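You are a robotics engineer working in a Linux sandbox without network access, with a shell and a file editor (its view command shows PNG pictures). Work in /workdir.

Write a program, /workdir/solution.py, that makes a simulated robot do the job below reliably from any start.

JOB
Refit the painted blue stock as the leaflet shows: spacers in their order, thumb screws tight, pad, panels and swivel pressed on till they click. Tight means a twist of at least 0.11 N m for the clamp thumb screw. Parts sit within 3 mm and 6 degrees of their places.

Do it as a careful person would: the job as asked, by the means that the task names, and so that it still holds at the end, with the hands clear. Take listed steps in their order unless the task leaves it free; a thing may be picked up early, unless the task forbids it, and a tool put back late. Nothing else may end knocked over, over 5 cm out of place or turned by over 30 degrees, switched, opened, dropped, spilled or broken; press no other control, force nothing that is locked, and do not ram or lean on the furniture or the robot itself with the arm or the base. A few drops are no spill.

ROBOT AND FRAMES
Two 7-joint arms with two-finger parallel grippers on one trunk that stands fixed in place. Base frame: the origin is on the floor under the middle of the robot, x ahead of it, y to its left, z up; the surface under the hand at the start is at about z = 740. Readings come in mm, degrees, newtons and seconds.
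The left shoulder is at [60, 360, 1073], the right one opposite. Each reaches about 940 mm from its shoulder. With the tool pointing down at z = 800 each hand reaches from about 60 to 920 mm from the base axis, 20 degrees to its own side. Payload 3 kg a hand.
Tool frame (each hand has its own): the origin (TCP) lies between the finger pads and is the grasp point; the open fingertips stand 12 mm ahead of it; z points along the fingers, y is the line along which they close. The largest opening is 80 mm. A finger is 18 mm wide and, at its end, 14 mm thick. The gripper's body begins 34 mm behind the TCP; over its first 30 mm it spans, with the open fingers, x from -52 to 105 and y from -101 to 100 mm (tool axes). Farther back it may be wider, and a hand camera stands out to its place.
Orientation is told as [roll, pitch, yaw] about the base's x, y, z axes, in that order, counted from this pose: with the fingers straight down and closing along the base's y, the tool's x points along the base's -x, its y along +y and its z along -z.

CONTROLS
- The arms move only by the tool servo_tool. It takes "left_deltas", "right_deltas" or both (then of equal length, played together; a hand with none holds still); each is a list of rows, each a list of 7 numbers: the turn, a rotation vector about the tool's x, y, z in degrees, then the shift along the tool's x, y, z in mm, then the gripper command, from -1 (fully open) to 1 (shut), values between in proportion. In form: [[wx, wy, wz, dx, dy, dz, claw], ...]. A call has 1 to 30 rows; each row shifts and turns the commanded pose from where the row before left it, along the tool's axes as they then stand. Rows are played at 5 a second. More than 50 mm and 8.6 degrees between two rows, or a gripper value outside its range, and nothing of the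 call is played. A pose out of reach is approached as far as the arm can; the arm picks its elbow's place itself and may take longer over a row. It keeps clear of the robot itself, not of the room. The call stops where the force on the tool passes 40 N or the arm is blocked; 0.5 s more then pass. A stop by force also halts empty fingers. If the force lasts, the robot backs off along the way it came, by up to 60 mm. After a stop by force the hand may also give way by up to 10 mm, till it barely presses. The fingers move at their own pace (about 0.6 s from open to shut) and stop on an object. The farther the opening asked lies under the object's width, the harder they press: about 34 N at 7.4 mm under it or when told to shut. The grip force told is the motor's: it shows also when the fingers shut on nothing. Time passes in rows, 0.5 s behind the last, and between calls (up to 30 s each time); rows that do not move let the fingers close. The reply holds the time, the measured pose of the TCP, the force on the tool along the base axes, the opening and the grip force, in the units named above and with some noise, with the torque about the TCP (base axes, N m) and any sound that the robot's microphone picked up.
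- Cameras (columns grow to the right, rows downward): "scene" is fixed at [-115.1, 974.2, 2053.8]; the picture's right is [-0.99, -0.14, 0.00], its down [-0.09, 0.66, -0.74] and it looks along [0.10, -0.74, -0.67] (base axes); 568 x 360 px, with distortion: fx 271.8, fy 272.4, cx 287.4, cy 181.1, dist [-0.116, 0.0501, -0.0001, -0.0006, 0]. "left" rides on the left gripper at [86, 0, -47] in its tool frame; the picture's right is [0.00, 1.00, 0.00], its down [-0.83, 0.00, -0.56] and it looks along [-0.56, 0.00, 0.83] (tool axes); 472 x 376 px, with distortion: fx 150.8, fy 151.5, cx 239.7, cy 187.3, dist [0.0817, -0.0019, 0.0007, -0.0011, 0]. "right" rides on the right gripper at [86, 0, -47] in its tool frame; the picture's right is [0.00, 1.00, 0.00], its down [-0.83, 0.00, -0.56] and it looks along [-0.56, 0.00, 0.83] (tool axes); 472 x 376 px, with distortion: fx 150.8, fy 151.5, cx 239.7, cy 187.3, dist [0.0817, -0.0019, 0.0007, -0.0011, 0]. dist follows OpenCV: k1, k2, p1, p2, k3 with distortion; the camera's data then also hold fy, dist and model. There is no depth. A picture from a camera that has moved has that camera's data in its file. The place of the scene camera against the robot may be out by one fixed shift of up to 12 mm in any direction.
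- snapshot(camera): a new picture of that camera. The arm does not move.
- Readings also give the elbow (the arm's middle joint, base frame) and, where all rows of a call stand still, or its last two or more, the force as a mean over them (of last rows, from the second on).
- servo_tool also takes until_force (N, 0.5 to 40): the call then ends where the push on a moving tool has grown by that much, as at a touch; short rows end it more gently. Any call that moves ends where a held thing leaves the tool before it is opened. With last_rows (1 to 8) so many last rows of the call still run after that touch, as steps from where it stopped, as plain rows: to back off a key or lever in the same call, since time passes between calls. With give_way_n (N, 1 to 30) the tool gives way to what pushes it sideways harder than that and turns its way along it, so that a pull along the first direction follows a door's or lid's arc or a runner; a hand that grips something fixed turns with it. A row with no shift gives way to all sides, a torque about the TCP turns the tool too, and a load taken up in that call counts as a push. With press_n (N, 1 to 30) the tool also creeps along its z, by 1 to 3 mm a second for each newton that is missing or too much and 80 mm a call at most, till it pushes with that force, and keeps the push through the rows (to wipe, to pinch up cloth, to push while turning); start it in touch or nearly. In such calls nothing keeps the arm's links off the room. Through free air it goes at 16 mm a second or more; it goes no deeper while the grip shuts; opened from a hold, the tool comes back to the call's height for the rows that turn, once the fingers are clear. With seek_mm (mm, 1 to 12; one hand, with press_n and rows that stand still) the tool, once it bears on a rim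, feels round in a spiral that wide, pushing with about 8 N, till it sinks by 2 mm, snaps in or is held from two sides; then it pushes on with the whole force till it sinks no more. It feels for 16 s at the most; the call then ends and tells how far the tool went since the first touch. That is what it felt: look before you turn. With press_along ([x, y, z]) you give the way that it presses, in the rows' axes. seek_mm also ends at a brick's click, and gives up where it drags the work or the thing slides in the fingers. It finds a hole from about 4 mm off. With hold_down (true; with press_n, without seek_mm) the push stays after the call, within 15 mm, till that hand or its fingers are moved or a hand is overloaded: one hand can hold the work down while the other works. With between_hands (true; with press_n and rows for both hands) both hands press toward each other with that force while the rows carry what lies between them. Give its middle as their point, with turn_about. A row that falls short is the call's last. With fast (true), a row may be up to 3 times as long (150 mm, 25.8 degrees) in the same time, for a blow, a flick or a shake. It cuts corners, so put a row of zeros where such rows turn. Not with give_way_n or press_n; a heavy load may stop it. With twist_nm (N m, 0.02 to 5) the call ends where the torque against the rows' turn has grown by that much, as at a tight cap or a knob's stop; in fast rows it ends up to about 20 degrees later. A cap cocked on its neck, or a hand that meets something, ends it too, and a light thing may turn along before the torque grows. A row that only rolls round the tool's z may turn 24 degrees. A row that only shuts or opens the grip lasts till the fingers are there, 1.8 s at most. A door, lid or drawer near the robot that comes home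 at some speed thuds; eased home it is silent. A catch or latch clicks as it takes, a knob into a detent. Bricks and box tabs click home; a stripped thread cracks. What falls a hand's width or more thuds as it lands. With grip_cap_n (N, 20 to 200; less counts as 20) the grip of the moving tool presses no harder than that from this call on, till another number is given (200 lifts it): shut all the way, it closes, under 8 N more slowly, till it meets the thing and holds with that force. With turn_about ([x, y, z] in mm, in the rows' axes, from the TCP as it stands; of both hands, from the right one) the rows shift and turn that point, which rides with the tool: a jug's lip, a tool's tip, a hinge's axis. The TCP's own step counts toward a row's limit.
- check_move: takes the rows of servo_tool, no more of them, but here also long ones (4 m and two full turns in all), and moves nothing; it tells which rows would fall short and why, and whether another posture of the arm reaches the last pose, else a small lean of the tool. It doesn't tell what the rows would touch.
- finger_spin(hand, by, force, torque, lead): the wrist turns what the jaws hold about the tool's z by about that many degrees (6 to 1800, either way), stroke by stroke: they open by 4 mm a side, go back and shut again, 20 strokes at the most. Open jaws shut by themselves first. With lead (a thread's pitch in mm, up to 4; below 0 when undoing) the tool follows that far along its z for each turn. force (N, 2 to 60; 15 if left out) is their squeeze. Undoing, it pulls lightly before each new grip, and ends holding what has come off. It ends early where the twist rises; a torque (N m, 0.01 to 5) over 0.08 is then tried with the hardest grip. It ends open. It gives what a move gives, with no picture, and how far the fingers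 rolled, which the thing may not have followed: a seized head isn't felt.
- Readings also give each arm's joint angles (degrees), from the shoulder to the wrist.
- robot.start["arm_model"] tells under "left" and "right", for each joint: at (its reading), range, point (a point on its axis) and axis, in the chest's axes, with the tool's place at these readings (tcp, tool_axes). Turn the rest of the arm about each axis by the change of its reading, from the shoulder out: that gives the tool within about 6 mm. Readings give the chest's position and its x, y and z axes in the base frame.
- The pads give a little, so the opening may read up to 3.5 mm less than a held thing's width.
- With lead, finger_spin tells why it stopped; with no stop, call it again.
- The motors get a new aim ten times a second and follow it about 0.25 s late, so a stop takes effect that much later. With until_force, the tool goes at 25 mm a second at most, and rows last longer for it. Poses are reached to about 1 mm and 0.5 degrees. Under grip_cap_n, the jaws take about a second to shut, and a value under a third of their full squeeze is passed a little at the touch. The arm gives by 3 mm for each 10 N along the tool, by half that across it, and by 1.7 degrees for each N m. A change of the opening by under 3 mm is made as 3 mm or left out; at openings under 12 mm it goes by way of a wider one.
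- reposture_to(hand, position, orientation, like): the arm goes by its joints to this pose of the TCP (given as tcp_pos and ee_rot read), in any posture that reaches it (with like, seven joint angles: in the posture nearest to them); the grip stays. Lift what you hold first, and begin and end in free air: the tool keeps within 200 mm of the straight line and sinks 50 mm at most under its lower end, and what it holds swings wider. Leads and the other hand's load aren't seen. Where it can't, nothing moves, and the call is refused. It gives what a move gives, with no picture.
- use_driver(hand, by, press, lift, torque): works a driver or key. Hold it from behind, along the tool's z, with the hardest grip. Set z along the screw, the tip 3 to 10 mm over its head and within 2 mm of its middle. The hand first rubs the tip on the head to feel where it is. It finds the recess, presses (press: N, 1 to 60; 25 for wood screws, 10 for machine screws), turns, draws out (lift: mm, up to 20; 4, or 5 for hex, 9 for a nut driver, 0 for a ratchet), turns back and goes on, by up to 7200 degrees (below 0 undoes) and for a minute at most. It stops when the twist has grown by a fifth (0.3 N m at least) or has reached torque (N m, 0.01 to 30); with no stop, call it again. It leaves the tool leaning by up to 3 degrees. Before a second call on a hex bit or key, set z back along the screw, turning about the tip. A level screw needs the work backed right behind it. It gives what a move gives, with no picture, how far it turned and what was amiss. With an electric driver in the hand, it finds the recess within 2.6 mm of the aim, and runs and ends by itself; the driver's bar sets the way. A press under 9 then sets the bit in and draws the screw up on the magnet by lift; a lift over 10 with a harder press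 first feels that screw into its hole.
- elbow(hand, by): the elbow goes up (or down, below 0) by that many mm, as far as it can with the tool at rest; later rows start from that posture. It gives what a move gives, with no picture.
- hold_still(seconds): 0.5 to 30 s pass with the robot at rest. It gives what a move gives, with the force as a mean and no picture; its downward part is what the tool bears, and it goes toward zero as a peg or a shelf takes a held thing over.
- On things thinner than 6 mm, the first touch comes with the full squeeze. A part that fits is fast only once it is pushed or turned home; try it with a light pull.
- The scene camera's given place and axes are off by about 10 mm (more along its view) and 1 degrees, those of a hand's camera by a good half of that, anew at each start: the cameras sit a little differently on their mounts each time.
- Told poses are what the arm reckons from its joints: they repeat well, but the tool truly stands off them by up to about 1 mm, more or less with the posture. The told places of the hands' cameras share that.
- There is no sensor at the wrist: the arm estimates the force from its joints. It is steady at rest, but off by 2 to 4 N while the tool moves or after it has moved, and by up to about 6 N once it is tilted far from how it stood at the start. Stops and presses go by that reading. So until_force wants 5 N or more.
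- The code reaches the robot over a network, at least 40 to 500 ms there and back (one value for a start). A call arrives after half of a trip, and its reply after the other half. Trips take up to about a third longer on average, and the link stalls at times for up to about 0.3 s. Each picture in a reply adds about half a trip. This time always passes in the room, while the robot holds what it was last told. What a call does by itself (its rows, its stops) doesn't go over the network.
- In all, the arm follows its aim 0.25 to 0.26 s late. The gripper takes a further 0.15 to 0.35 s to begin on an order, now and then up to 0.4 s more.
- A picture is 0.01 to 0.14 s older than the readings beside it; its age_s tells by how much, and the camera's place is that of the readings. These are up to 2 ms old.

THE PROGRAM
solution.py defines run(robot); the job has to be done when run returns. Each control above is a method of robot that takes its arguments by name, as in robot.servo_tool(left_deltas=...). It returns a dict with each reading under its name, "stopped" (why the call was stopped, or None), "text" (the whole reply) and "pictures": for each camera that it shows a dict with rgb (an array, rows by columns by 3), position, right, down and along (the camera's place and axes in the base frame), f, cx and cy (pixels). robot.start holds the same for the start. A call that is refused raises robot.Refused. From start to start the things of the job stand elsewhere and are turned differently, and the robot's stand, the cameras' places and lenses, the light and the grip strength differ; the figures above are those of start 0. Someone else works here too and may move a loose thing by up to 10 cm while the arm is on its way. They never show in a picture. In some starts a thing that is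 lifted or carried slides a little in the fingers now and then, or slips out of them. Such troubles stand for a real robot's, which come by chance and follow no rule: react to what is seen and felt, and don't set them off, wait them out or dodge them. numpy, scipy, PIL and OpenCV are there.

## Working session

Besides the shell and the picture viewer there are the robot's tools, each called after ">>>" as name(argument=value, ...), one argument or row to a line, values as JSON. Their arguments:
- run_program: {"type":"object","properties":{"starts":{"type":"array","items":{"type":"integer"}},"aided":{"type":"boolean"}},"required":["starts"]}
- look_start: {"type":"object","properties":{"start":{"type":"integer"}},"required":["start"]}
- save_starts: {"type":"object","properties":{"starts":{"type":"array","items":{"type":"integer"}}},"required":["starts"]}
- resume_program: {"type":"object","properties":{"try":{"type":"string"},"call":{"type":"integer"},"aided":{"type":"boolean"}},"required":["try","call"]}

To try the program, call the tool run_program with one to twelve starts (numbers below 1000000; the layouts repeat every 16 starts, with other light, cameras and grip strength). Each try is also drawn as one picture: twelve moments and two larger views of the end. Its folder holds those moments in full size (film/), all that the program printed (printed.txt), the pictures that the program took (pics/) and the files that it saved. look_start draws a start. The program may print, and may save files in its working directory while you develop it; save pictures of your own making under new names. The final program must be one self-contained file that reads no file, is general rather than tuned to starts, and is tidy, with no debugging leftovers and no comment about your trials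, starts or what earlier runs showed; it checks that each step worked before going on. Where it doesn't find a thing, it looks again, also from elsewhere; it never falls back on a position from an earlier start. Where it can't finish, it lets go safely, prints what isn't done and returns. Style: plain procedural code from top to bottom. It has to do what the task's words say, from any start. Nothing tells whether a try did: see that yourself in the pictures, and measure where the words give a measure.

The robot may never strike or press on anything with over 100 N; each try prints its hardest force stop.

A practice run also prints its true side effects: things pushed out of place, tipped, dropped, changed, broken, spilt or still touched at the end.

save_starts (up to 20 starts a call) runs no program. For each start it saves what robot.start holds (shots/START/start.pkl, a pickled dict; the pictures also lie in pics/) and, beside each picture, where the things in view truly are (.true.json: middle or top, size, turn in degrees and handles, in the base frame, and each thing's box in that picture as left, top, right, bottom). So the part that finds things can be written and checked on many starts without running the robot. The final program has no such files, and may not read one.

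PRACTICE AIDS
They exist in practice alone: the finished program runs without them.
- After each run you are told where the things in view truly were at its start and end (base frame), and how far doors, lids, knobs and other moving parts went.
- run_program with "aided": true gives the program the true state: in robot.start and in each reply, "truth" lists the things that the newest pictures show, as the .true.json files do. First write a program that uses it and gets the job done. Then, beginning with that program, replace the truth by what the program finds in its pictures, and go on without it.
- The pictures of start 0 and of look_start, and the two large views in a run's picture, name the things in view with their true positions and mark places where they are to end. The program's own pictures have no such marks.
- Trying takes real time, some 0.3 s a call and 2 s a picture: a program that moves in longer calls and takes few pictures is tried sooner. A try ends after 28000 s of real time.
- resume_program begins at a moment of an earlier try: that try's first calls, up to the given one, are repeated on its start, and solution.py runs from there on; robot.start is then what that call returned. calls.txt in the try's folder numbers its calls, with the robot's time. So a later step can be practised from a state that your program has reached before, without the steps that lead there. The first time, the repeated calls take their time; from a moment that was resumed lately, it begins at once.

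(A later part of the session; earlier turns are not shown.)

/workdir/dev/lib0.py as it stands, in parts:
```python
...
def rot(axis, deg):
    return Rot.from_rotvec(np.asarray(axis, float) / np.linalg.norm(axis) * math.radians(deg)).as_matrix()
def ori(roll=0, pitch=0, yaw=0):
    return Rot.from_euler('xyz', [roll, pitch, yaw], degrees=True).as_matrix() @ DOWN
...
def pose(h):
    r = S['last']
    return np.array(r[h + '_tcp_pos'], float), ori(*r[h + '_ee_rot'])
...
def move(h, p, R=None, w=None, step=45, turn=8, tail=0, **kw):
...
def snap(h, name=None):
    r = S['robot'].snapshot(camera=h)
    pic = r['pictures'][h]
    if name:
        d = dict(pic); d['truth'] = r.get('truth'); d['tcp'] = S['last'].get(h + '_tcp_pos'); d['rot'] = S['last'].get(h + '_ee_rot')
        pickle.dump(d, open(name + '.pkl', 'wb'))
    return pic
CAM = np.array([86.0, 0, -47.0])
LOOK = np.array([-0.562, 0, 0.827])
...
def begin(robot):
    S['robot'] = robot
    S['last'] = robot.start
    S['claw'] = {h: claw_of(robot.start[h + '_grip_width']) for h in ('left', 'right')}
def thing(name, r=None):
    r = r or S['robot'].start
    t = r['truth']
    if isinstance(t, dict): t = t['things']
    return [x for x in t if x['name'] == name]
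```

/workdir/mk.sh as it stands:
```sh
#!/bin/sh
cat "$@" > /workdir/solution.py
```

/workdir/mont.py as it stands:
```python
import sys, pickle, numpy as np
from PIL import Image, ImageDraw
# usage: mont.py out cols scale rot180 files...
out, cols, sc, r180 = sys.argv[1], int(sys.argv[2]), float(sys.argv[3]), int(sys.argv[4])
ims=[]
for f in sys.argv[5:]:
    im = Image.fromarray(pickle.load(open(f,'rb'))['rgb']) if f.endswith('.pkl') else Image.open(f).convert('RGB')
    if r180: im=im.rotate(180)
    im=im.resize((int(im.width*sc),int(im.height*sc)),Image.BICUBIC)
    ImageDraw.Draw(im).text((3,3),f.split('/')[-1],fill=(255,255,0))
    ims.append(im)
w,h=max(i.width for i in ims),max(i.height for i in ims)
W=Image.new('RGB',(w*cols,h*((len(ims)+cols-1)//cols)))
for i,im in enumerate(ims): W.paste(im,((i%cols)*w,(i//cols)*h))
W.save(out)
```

View /workdir/v/a.png

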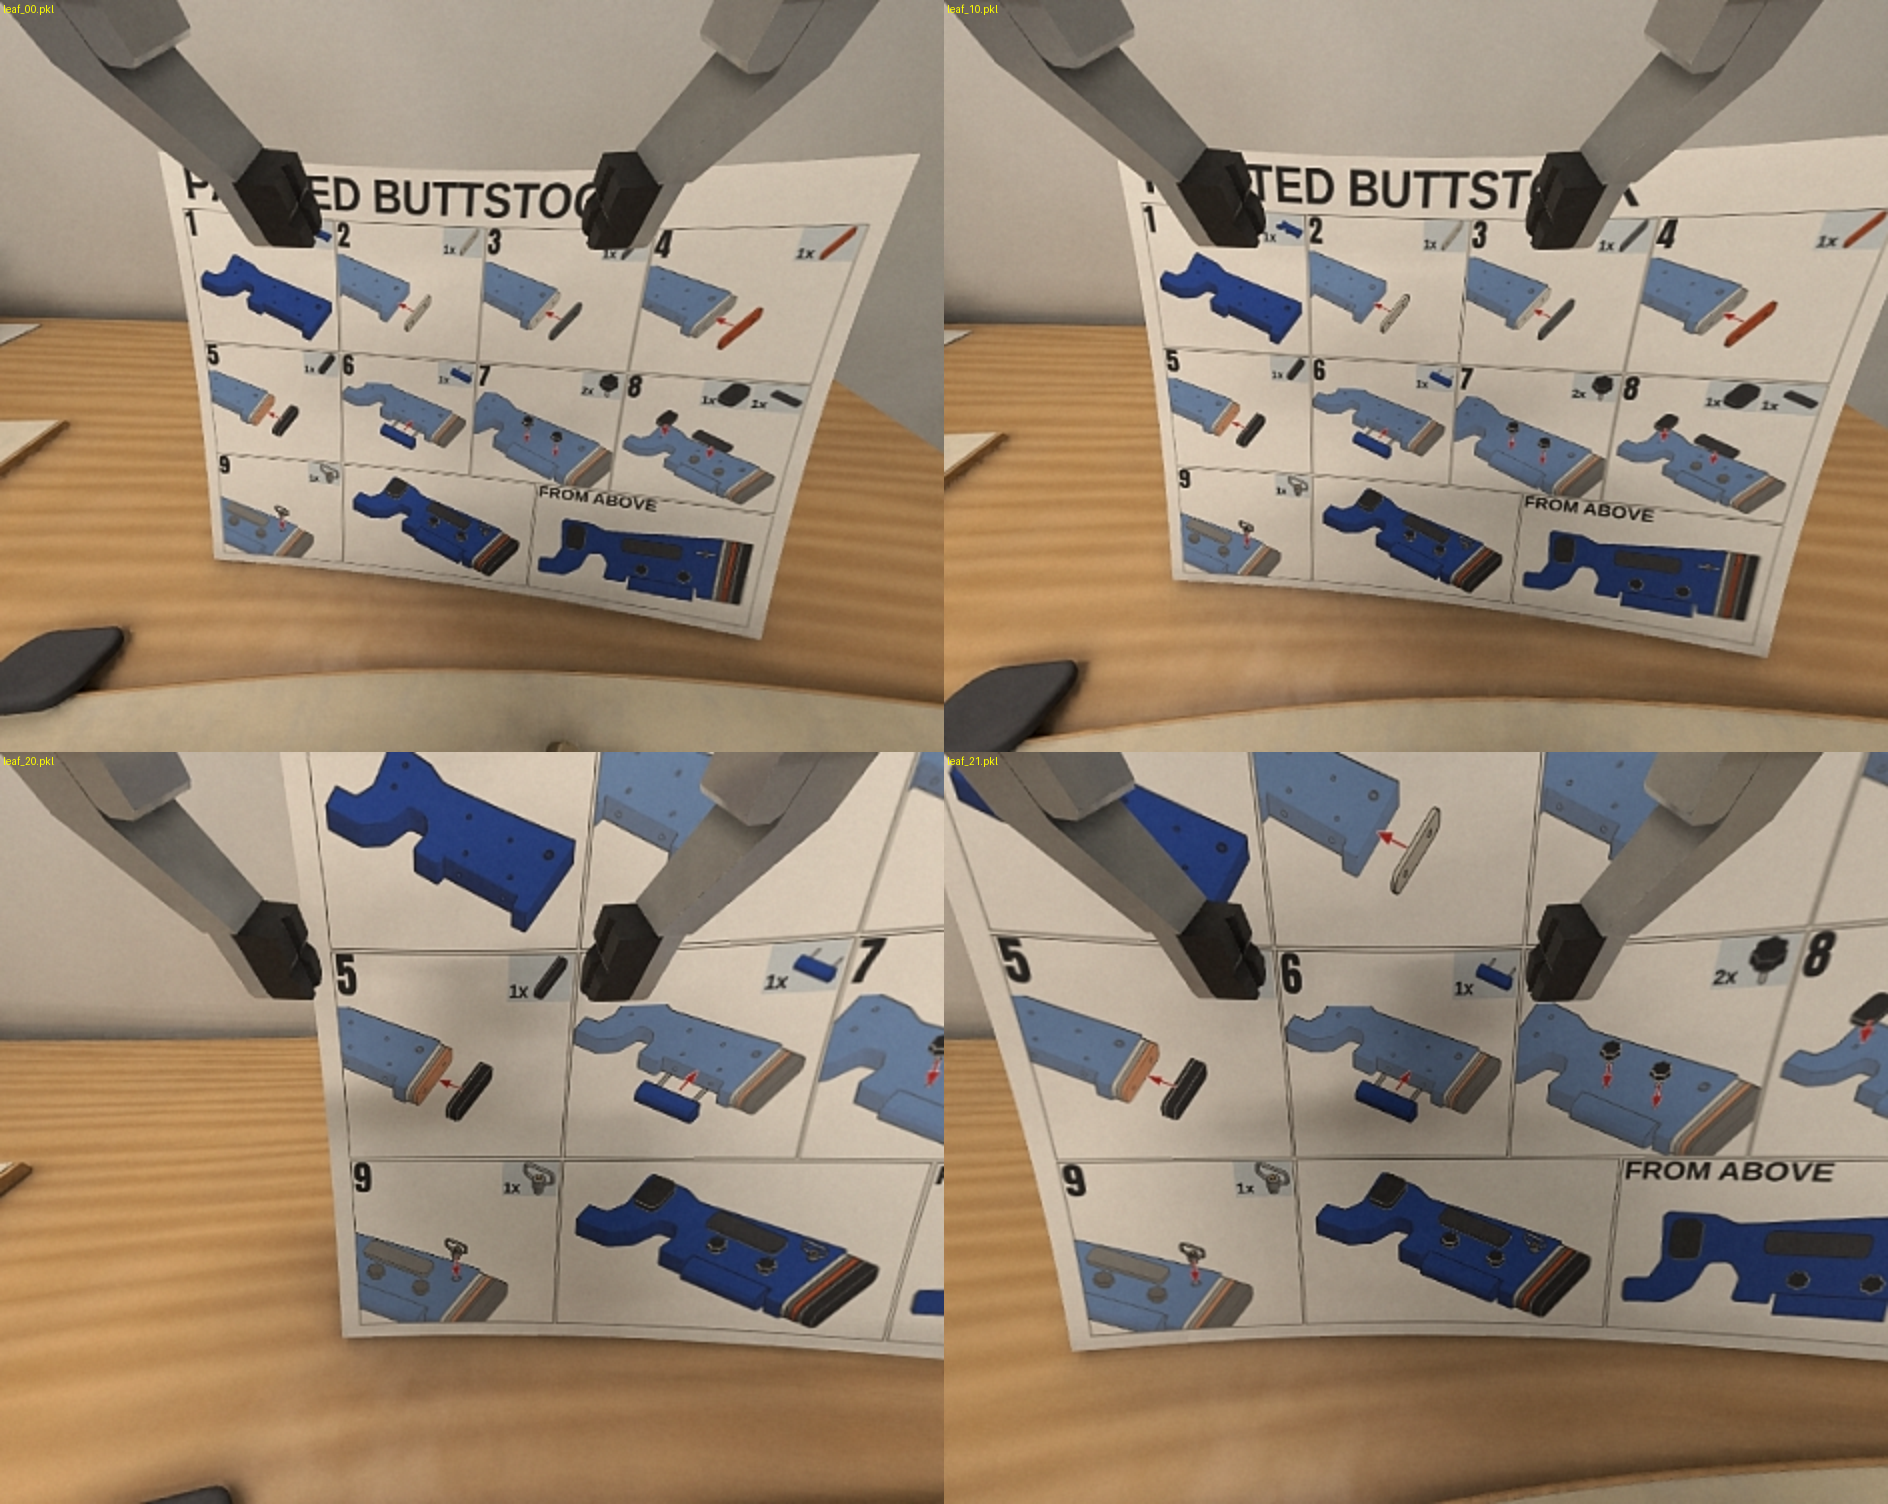

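```bash
cd /workdir; cat > dev/e2.py <<'E'
def look(h, P, yaw, pitch, dist, name, off=0):
    # camera ray that hits P leans `off` degrees above the optical axis
    R = rot([0,0,1], yaw) @ ori(0, pitch, 0)
    d = R @ rot([0,1,0], off) @ LOOK
    c = np.asarray(P, float) - d * dist
    p = c - R @ CAM
    p0, R0 = pose(h)
    top = max(p[2], p0[2], 870)
    if np.linalg.norm((p - p0)[:2]) > 30 or Rot.from_matrix(R0.T @ R).magnitude() > 0.3:
        if top > p0[2] + 2: move(h, [p0[0], p0[1], top])
        move(h, [p[0], p[1], top], R)
    move(h, p, R)
    snap(h, name)
def run(robot):
    begin(robot)
    B = np.array(thing('beige work board')[0]['centre']); B[2] = 0
    move('right', [450, -450, 1100], ori())
    for i, y in enumerate((200, 140, 80, 20, -40, -100)):
        look('left', B + [46, y, 804], 0, 20, 135, f'top{i}', 14)
    look('left', B + [46, 70, 804], 0, 34, 220, f'topall', 0)
    for i, y in enumerate((60, 0, -60)):
        look('left', B + [0, y, 790], 0, -15, 150, f'comb{i}', 0)
    look('left', B + [-111, 275, 790], 0, 0, 110, 'sw0', 0)
    look('left', B + [-111, 275, 790], 60, -20, 120, 'sw1', 0)
    look('left', B + [-111, 275, 790], -70, -20, 120, 'sw2', 0)
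    for k, t in enumerate(thing('clamp thumb screw')):
        look('left', t['centre'], 0, 10, 105, f'scr{k}a', 0)
        look('left', t['centre'], 70, -10, 105, f'scr{k}b', 0)
        look('left', t['centre'], -70, -10, 105, f'scr{k}c', 0)
    for n in ('carbon side panel', 'rubber grip panel'):
        t = thing(n)[0]
        look('left', t['centre'], 0, 10, 125, n[:3] + 'a', 0)
        look('left', t['centre'], 70, -15, 125, n[:3] + 'b', 0)
        look('left', t['centre'], -70, -15, 135, n[:3] + 'c', 0)
    move('left', pose('left')[0] + [0, 0, 120])
    move('left', [450, 450, 1100], ori())
    t = thing('blue cheek rest')[0]
    look('right', t['centre'], 0, 20, 140, 'cheeka', 0)
    look('right', t['centre'], 80, -10, 150, 'cheekb', 0)
    look('right', B + [46, -95, 785], 90, -20, 130, 'butta', 0)
    look('right', B + [46, -95, 785], 90, 10, 130, 'buttb', 0)
    look('right', B + [55, -229, 775], -90, -20, 140, 'spa', 0)
    look('right', B + [55, -300, 775], 0, 20, 140, 'spb', 0)
    look('right', B + [20, -300, 775], 0, -15, 140, 'spc', 0)
    look('right', B + [55, -388, 775], 90, -20, 140, 'spd', 0)
E
./mk.sh dev/lib0.py dev/e2.py
```

```text
(no output)
```

>>> run_program(
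  starts=[5],
  aided=true,
)

```text
start 5: the program ran to its end; ended at 152 s after 131 calls; force stops 0; side effects: none; picture: runs/004_start5/film.png
truly, at the start (base frame, mm): white butt spacer middle [685.0, -264.0, 771.0], turned 0.0 degrees; grey butt spacer middle [685.0, -159.0, 771.0], turned 0.0 degrees; orange butt spacer middle [685.0, -212.0, 771.0], turned 0.0 degrees; blue cheek rest middle [523.0, -3.0, 771.0], turned 88.0 degrees; black recoil pad middle [685.0, -318.0, 771.0], turned 0.0 degrees; clamp thumb screw middle [492.0, 499.0, 766.0], turned -131.0 degrees; clamp thumb screw middle [573.0, 384.0, 762.0], turned -104.0 degrees; carbon side panel middle [697.0, 355.0, 760.0], turned 167.0 degrees; rubber grip panel middle [795.0, 322.0, 750.0], turned -1.0 degrees; push button swivel middle [519.0, 345.0, 784.0], turned 0.0 degrees; blue butt stock middle [676.0, 143.0, 785.0], turned -90.0 degrees; beige work board middle [630.0, 70.0, 764.0], turned -90.0 degrees; brass rod guide middle [765.0, 595.0, 767.0], turned -90.0 degrees; wooden rod handle middle [910.0, 545.0, 811.0], turned -90.0 degrees
truly, at the end (base frame, mm): white butt spacer middle [685.0, -264.0, 771.0], turned 0.0 degrees; grey butt spacer middle [685.0, -159.0, 771.0], turned 0.0 degrees; orange butt spacer middle [685.0, -212.0, 771.0], turned 0.0 degrees; blue cheek rest middle [523.0, -3.0, 771.0], turned 88.0 degrees; black recoil pad middle [685.0, -318.0, 771.0], turned 0.0 degrees; clamp thumb screw middle [492.0, 499.0, 766.0], turned -131.0 degrees; clamp thumb screw middle [573.0, 384.0, 762.0], turned -104.0 degrees; carbon side panel middle [697.0, 355.0, 760.0], turned 167.0 degrees; rubber grip panel middle [795.0,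 322.0, 750.0], turned -1.0 degrees; push button swivel middle [519.0, 345.0, 784.0], turned 0.0 degrees; beige work board middle [630.0, 70.0, 764.0], turned -90.0 degrees; stock leaflet middle [926.0, 48.0, 873.0], turned -97.0 degrees
 w 80.0 None []
move left [792.6 328.5 870. ] err [ 0.7 -0.4  0.2] 0.34 F [-0.5, -0.9, 0.1] w 80.0 None []
move left [792.6 328.5 815.1] err [-0.6  0.4  0.3] 0.1 F [-0.1, 0.3, 1.4] w 80.0 None []
move left [792.  328.9 935.4] err [ 0.  -0.7 -0.3] 0.16 F [-0.7, 0.3, 1.4] w 80.0 None []
move left [ 450  450 1100] err [-0.1 -0.5  1.1] 0.32 F [-1.5, -0.6, 0.7] w 80.0 None []
move right [ 553.4   -3.  1100.2] err [-0.3  0.6 -0.4] 0.25 F [-1.1, -1.3, 0.2] w 80.0 None []
move right [553.4  -3.  833.1] err [0.9 0.7 0.5] 0.1 F [0.6, -0.4, -2.1] w 80.0 None []
move right [554.3  -2.3 870. ] err [-0.4 -0.4  0. ] 0.14 F [0.3, -0.7, -1.0] w 80.0 None []
move right [521.  -14.5 870. ] err [0.  0.2 0.2] 0.3 F [-1.0, -0.5, -0.4] w 80.0 None []
move right [521.  -14.5 847.2] err [0.3 0.2 0.4] 0.3 F [-0.4, -0.8, -1.1] w 80.0 None []
move right [521.3 -14.3 870. ] err [-0.3 -0.6 -1.1] 0.1 F [-0.7, -0.2, -0.1] w 80.0 None []
move right [676.  -33.5 870. ] err [0.2 0.2 0.4] 0.39 F [-1.6, -1.2, -0.1] w 80.0 None []
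move right [676.  -33.5 846.3] err [ 0.  -0.3  0.7] 0.11 F [-1.1, 0.2, 0.8] w 80.0 None []
move right [676.  -33.8 870. ] err [-0.2 -0.1 -1.6] 0.15 F [-0.9, -1.1, -0.5] w 80.0 None []
move right [676.   -1.7 870. ] err [ 0.2 -0.3  0.8] 0.58 F [-0.4, 0.3, -0.7] w 80.0 None []
move right [676.   -1.7 842.3] err [ 0.6 -0.3  0.1] 0.3 F [0.7, 0.5, -1.4] w 80.0 None []
move right [676.6  -2.  870. ] err [-0.6 -0.7 -0.6] 0.13 F [0.8, -0.6, -1.3] w 80.0 None []
move right [ 685.  -142.4  870. ] err [-0.5  1.   1.5] 0.42 F [-0.8, 1.2, -0.7] w 80.0 None []
move right [ 685.  -142.4  842.1] err [ 1.3 -0.2  0.5] 0.22 F [-0.2, 0.4, 0.1] w 80.0 None []
move right [ 686.3 -142.6  870. ] err [-0.6 -0.4 -1. ] 0.11 F [1.4, -0.1, -0.6] w 80.0 None []
move right [ 715.4 -230.   870. ] err [-0.1 -0.4  0. ] 0.5 F [-1.0, 1.1, 0.7] w 80.0 None []
move right [ 715.4 -230.   837.1] err [0.1 0.5 0.1] 0.38 F [-0.4, -0.5, 1.0] w 80.0 None []
move right [ 715.5 -229.5  870. ] err [-0.3 -0.1 -0.2] 0.0 F [0.0, -1.0, -0.1] w 80.0 None []
move right [ 639.3 -230.   870. ] err [-0.1  0.  -0.2] 0.2 F [0.5, -0.5, -1.2] w 80.0 None []
move right [ 639.3 -230.   843.3] err [0.3 0.2 0.2] 0.12 F [-1.4, -0.4, -1.0] w 80.0 None []
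move right [ 639.6 -229.8  870. ] err [-0.2 -0.2  0.2] 0.0 F [0.6, 1.0, -1.2] w 80.0 None []
move right [ 685.  -334.6  870. ] err [ 0.9 -0.1  0.3] 0.41 F [-0.4, 0.0, -0.1] w 80.0 None []
move right [ 685.  -334.6  842.1] err [-0.3  1.1  0.3] 0.28 F [-1.1, 0.3, -0.2] w 80.0 None []
```

```bash
cd /workdir; R=runs/004_start5; python3 mont.py v/a.png 2 2 1 $R/{topall,top1,top3,comb1}.pkl; python3 mont.py v/b.png 2 2 1 $R/{butta,buttb,spa,spb}.pkl
```

```text
(no output)
```

View /workdir/v/a.png

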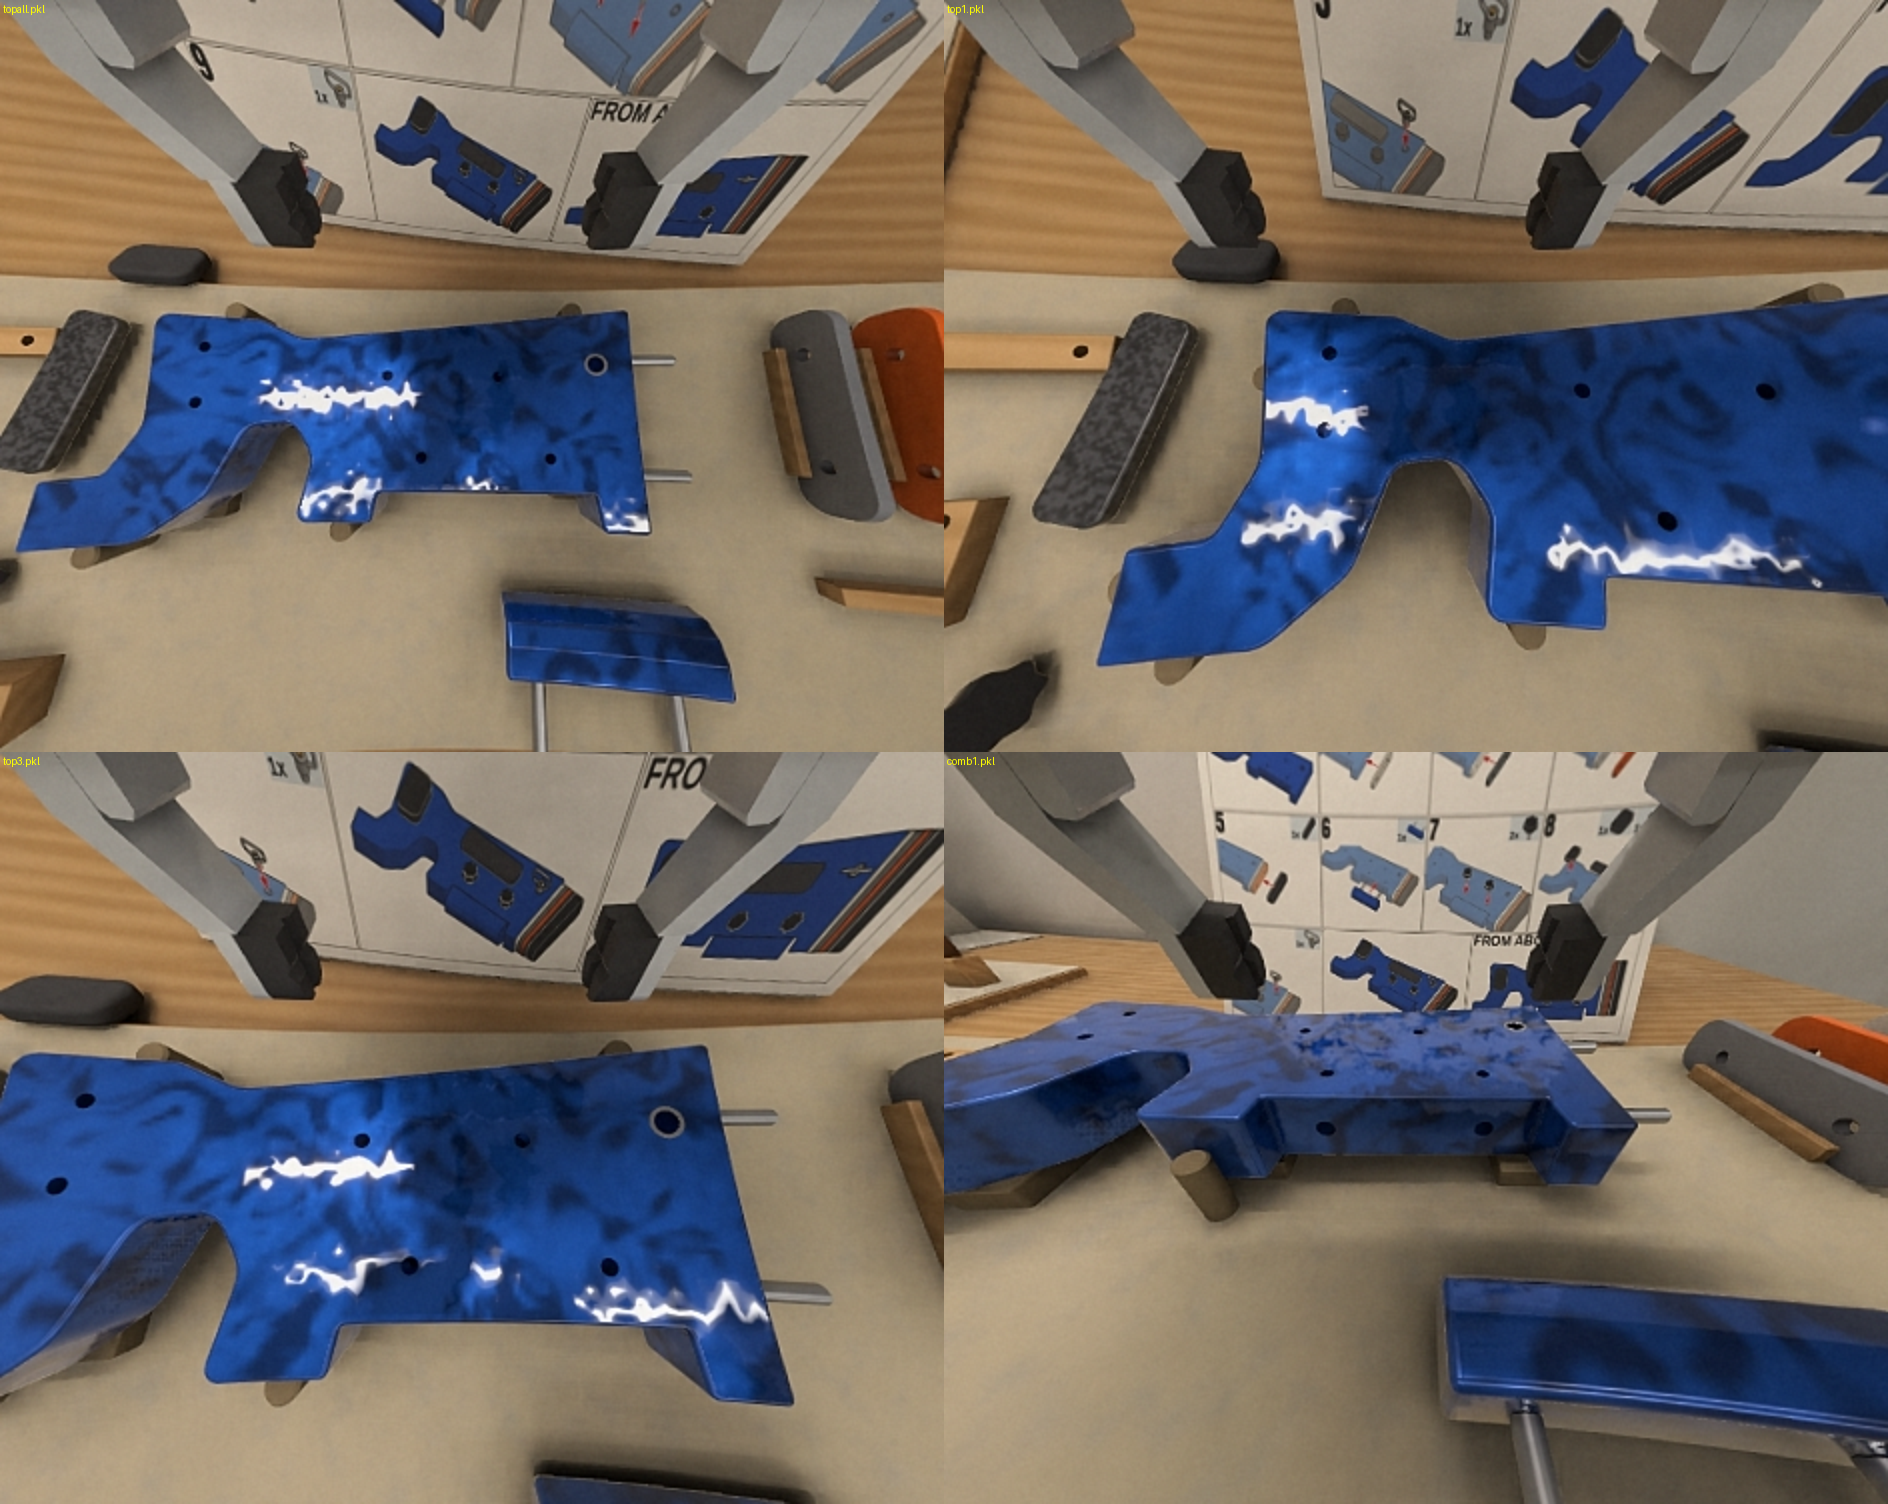

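View /workdir/v/b.png

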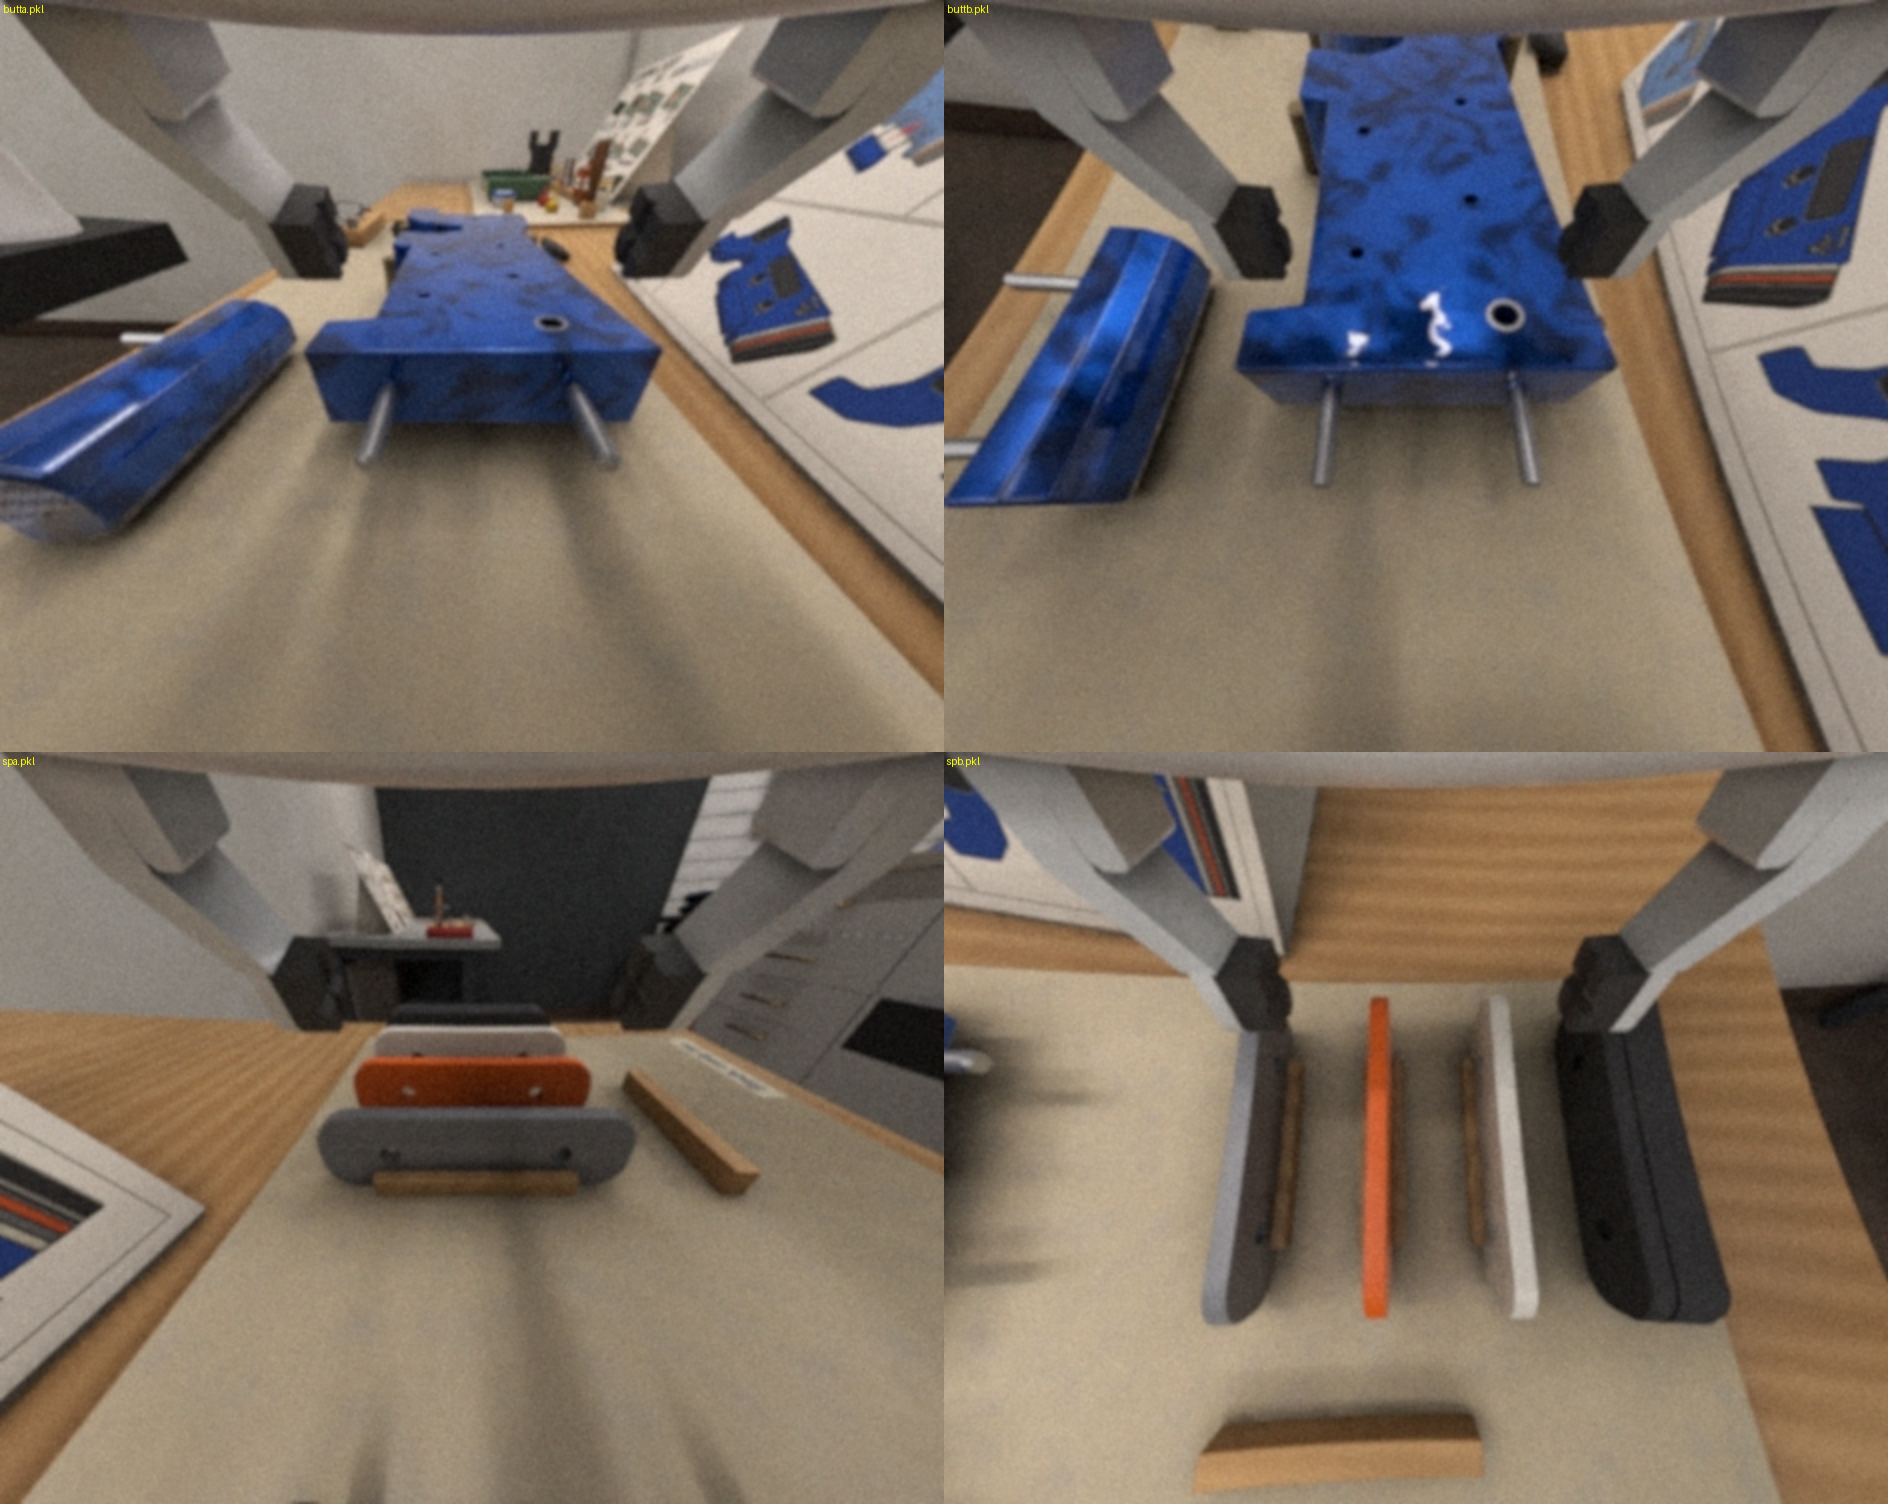

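```bash
cd /workdir; R=runs/004_start5; cat > crop.py <<'E'
import sys, pickle, numpy as np
from PIL import Image, ImageDraw
# crop.py out cols scale cx cy w h files (rotated 180 first)
out, cols, sc = sys.argv[1], int(sys.argv[2]), float(sys.argv[3])
cx,cy,w,h=map(int,sys.argv[4:8])
ims=[]
for f in sys.argv[8:]:
    im = Image.fromarray(pickle.load(open(f,'rb'))['rgb']) if f.endswith('.pkl') else Image.open(f).convert('RGB')
    im=im.crop((cx-w//2,cy-h//2,cx+w//2,cy+h//2)).rotate(180)
    im=Image.fromarray((255*(np.asarray(im)/255.)**0.7).astype(np.uint8))
    im=im.resize((int(im.width*sc),int(im.height*sc)),Image.BICUBIC)
    ImageDraw.Draw(im).text((3,3),f.split('/')[-1],fill=(255,255,0))
    ims.append(im)
w,h=max(i.width for i in ims),max(i.height for i in ims)
W=Image.new('RGB',(w*cols,h*((len(ims)+cols-1)//cols)))
for i,im in enumerate(ims): W.paste(im,((i%cols)*w,(i//cols)*h))
W.save(out)
E
python3 crop.py v/a.png 3 4.5 238 175 120 100 $R/{sw0,sw1,sw2,scr0a,scr0b,scr0c,scr1a,scr1b,scr1c}.pkl; python3 crop.py v/b.png 3 3 238 175 200 150 $R/{cara,carb,carc,ruba,rubb,rubc,cheeka,cheekb,spd}.pkl
```

```text
(no output)
```

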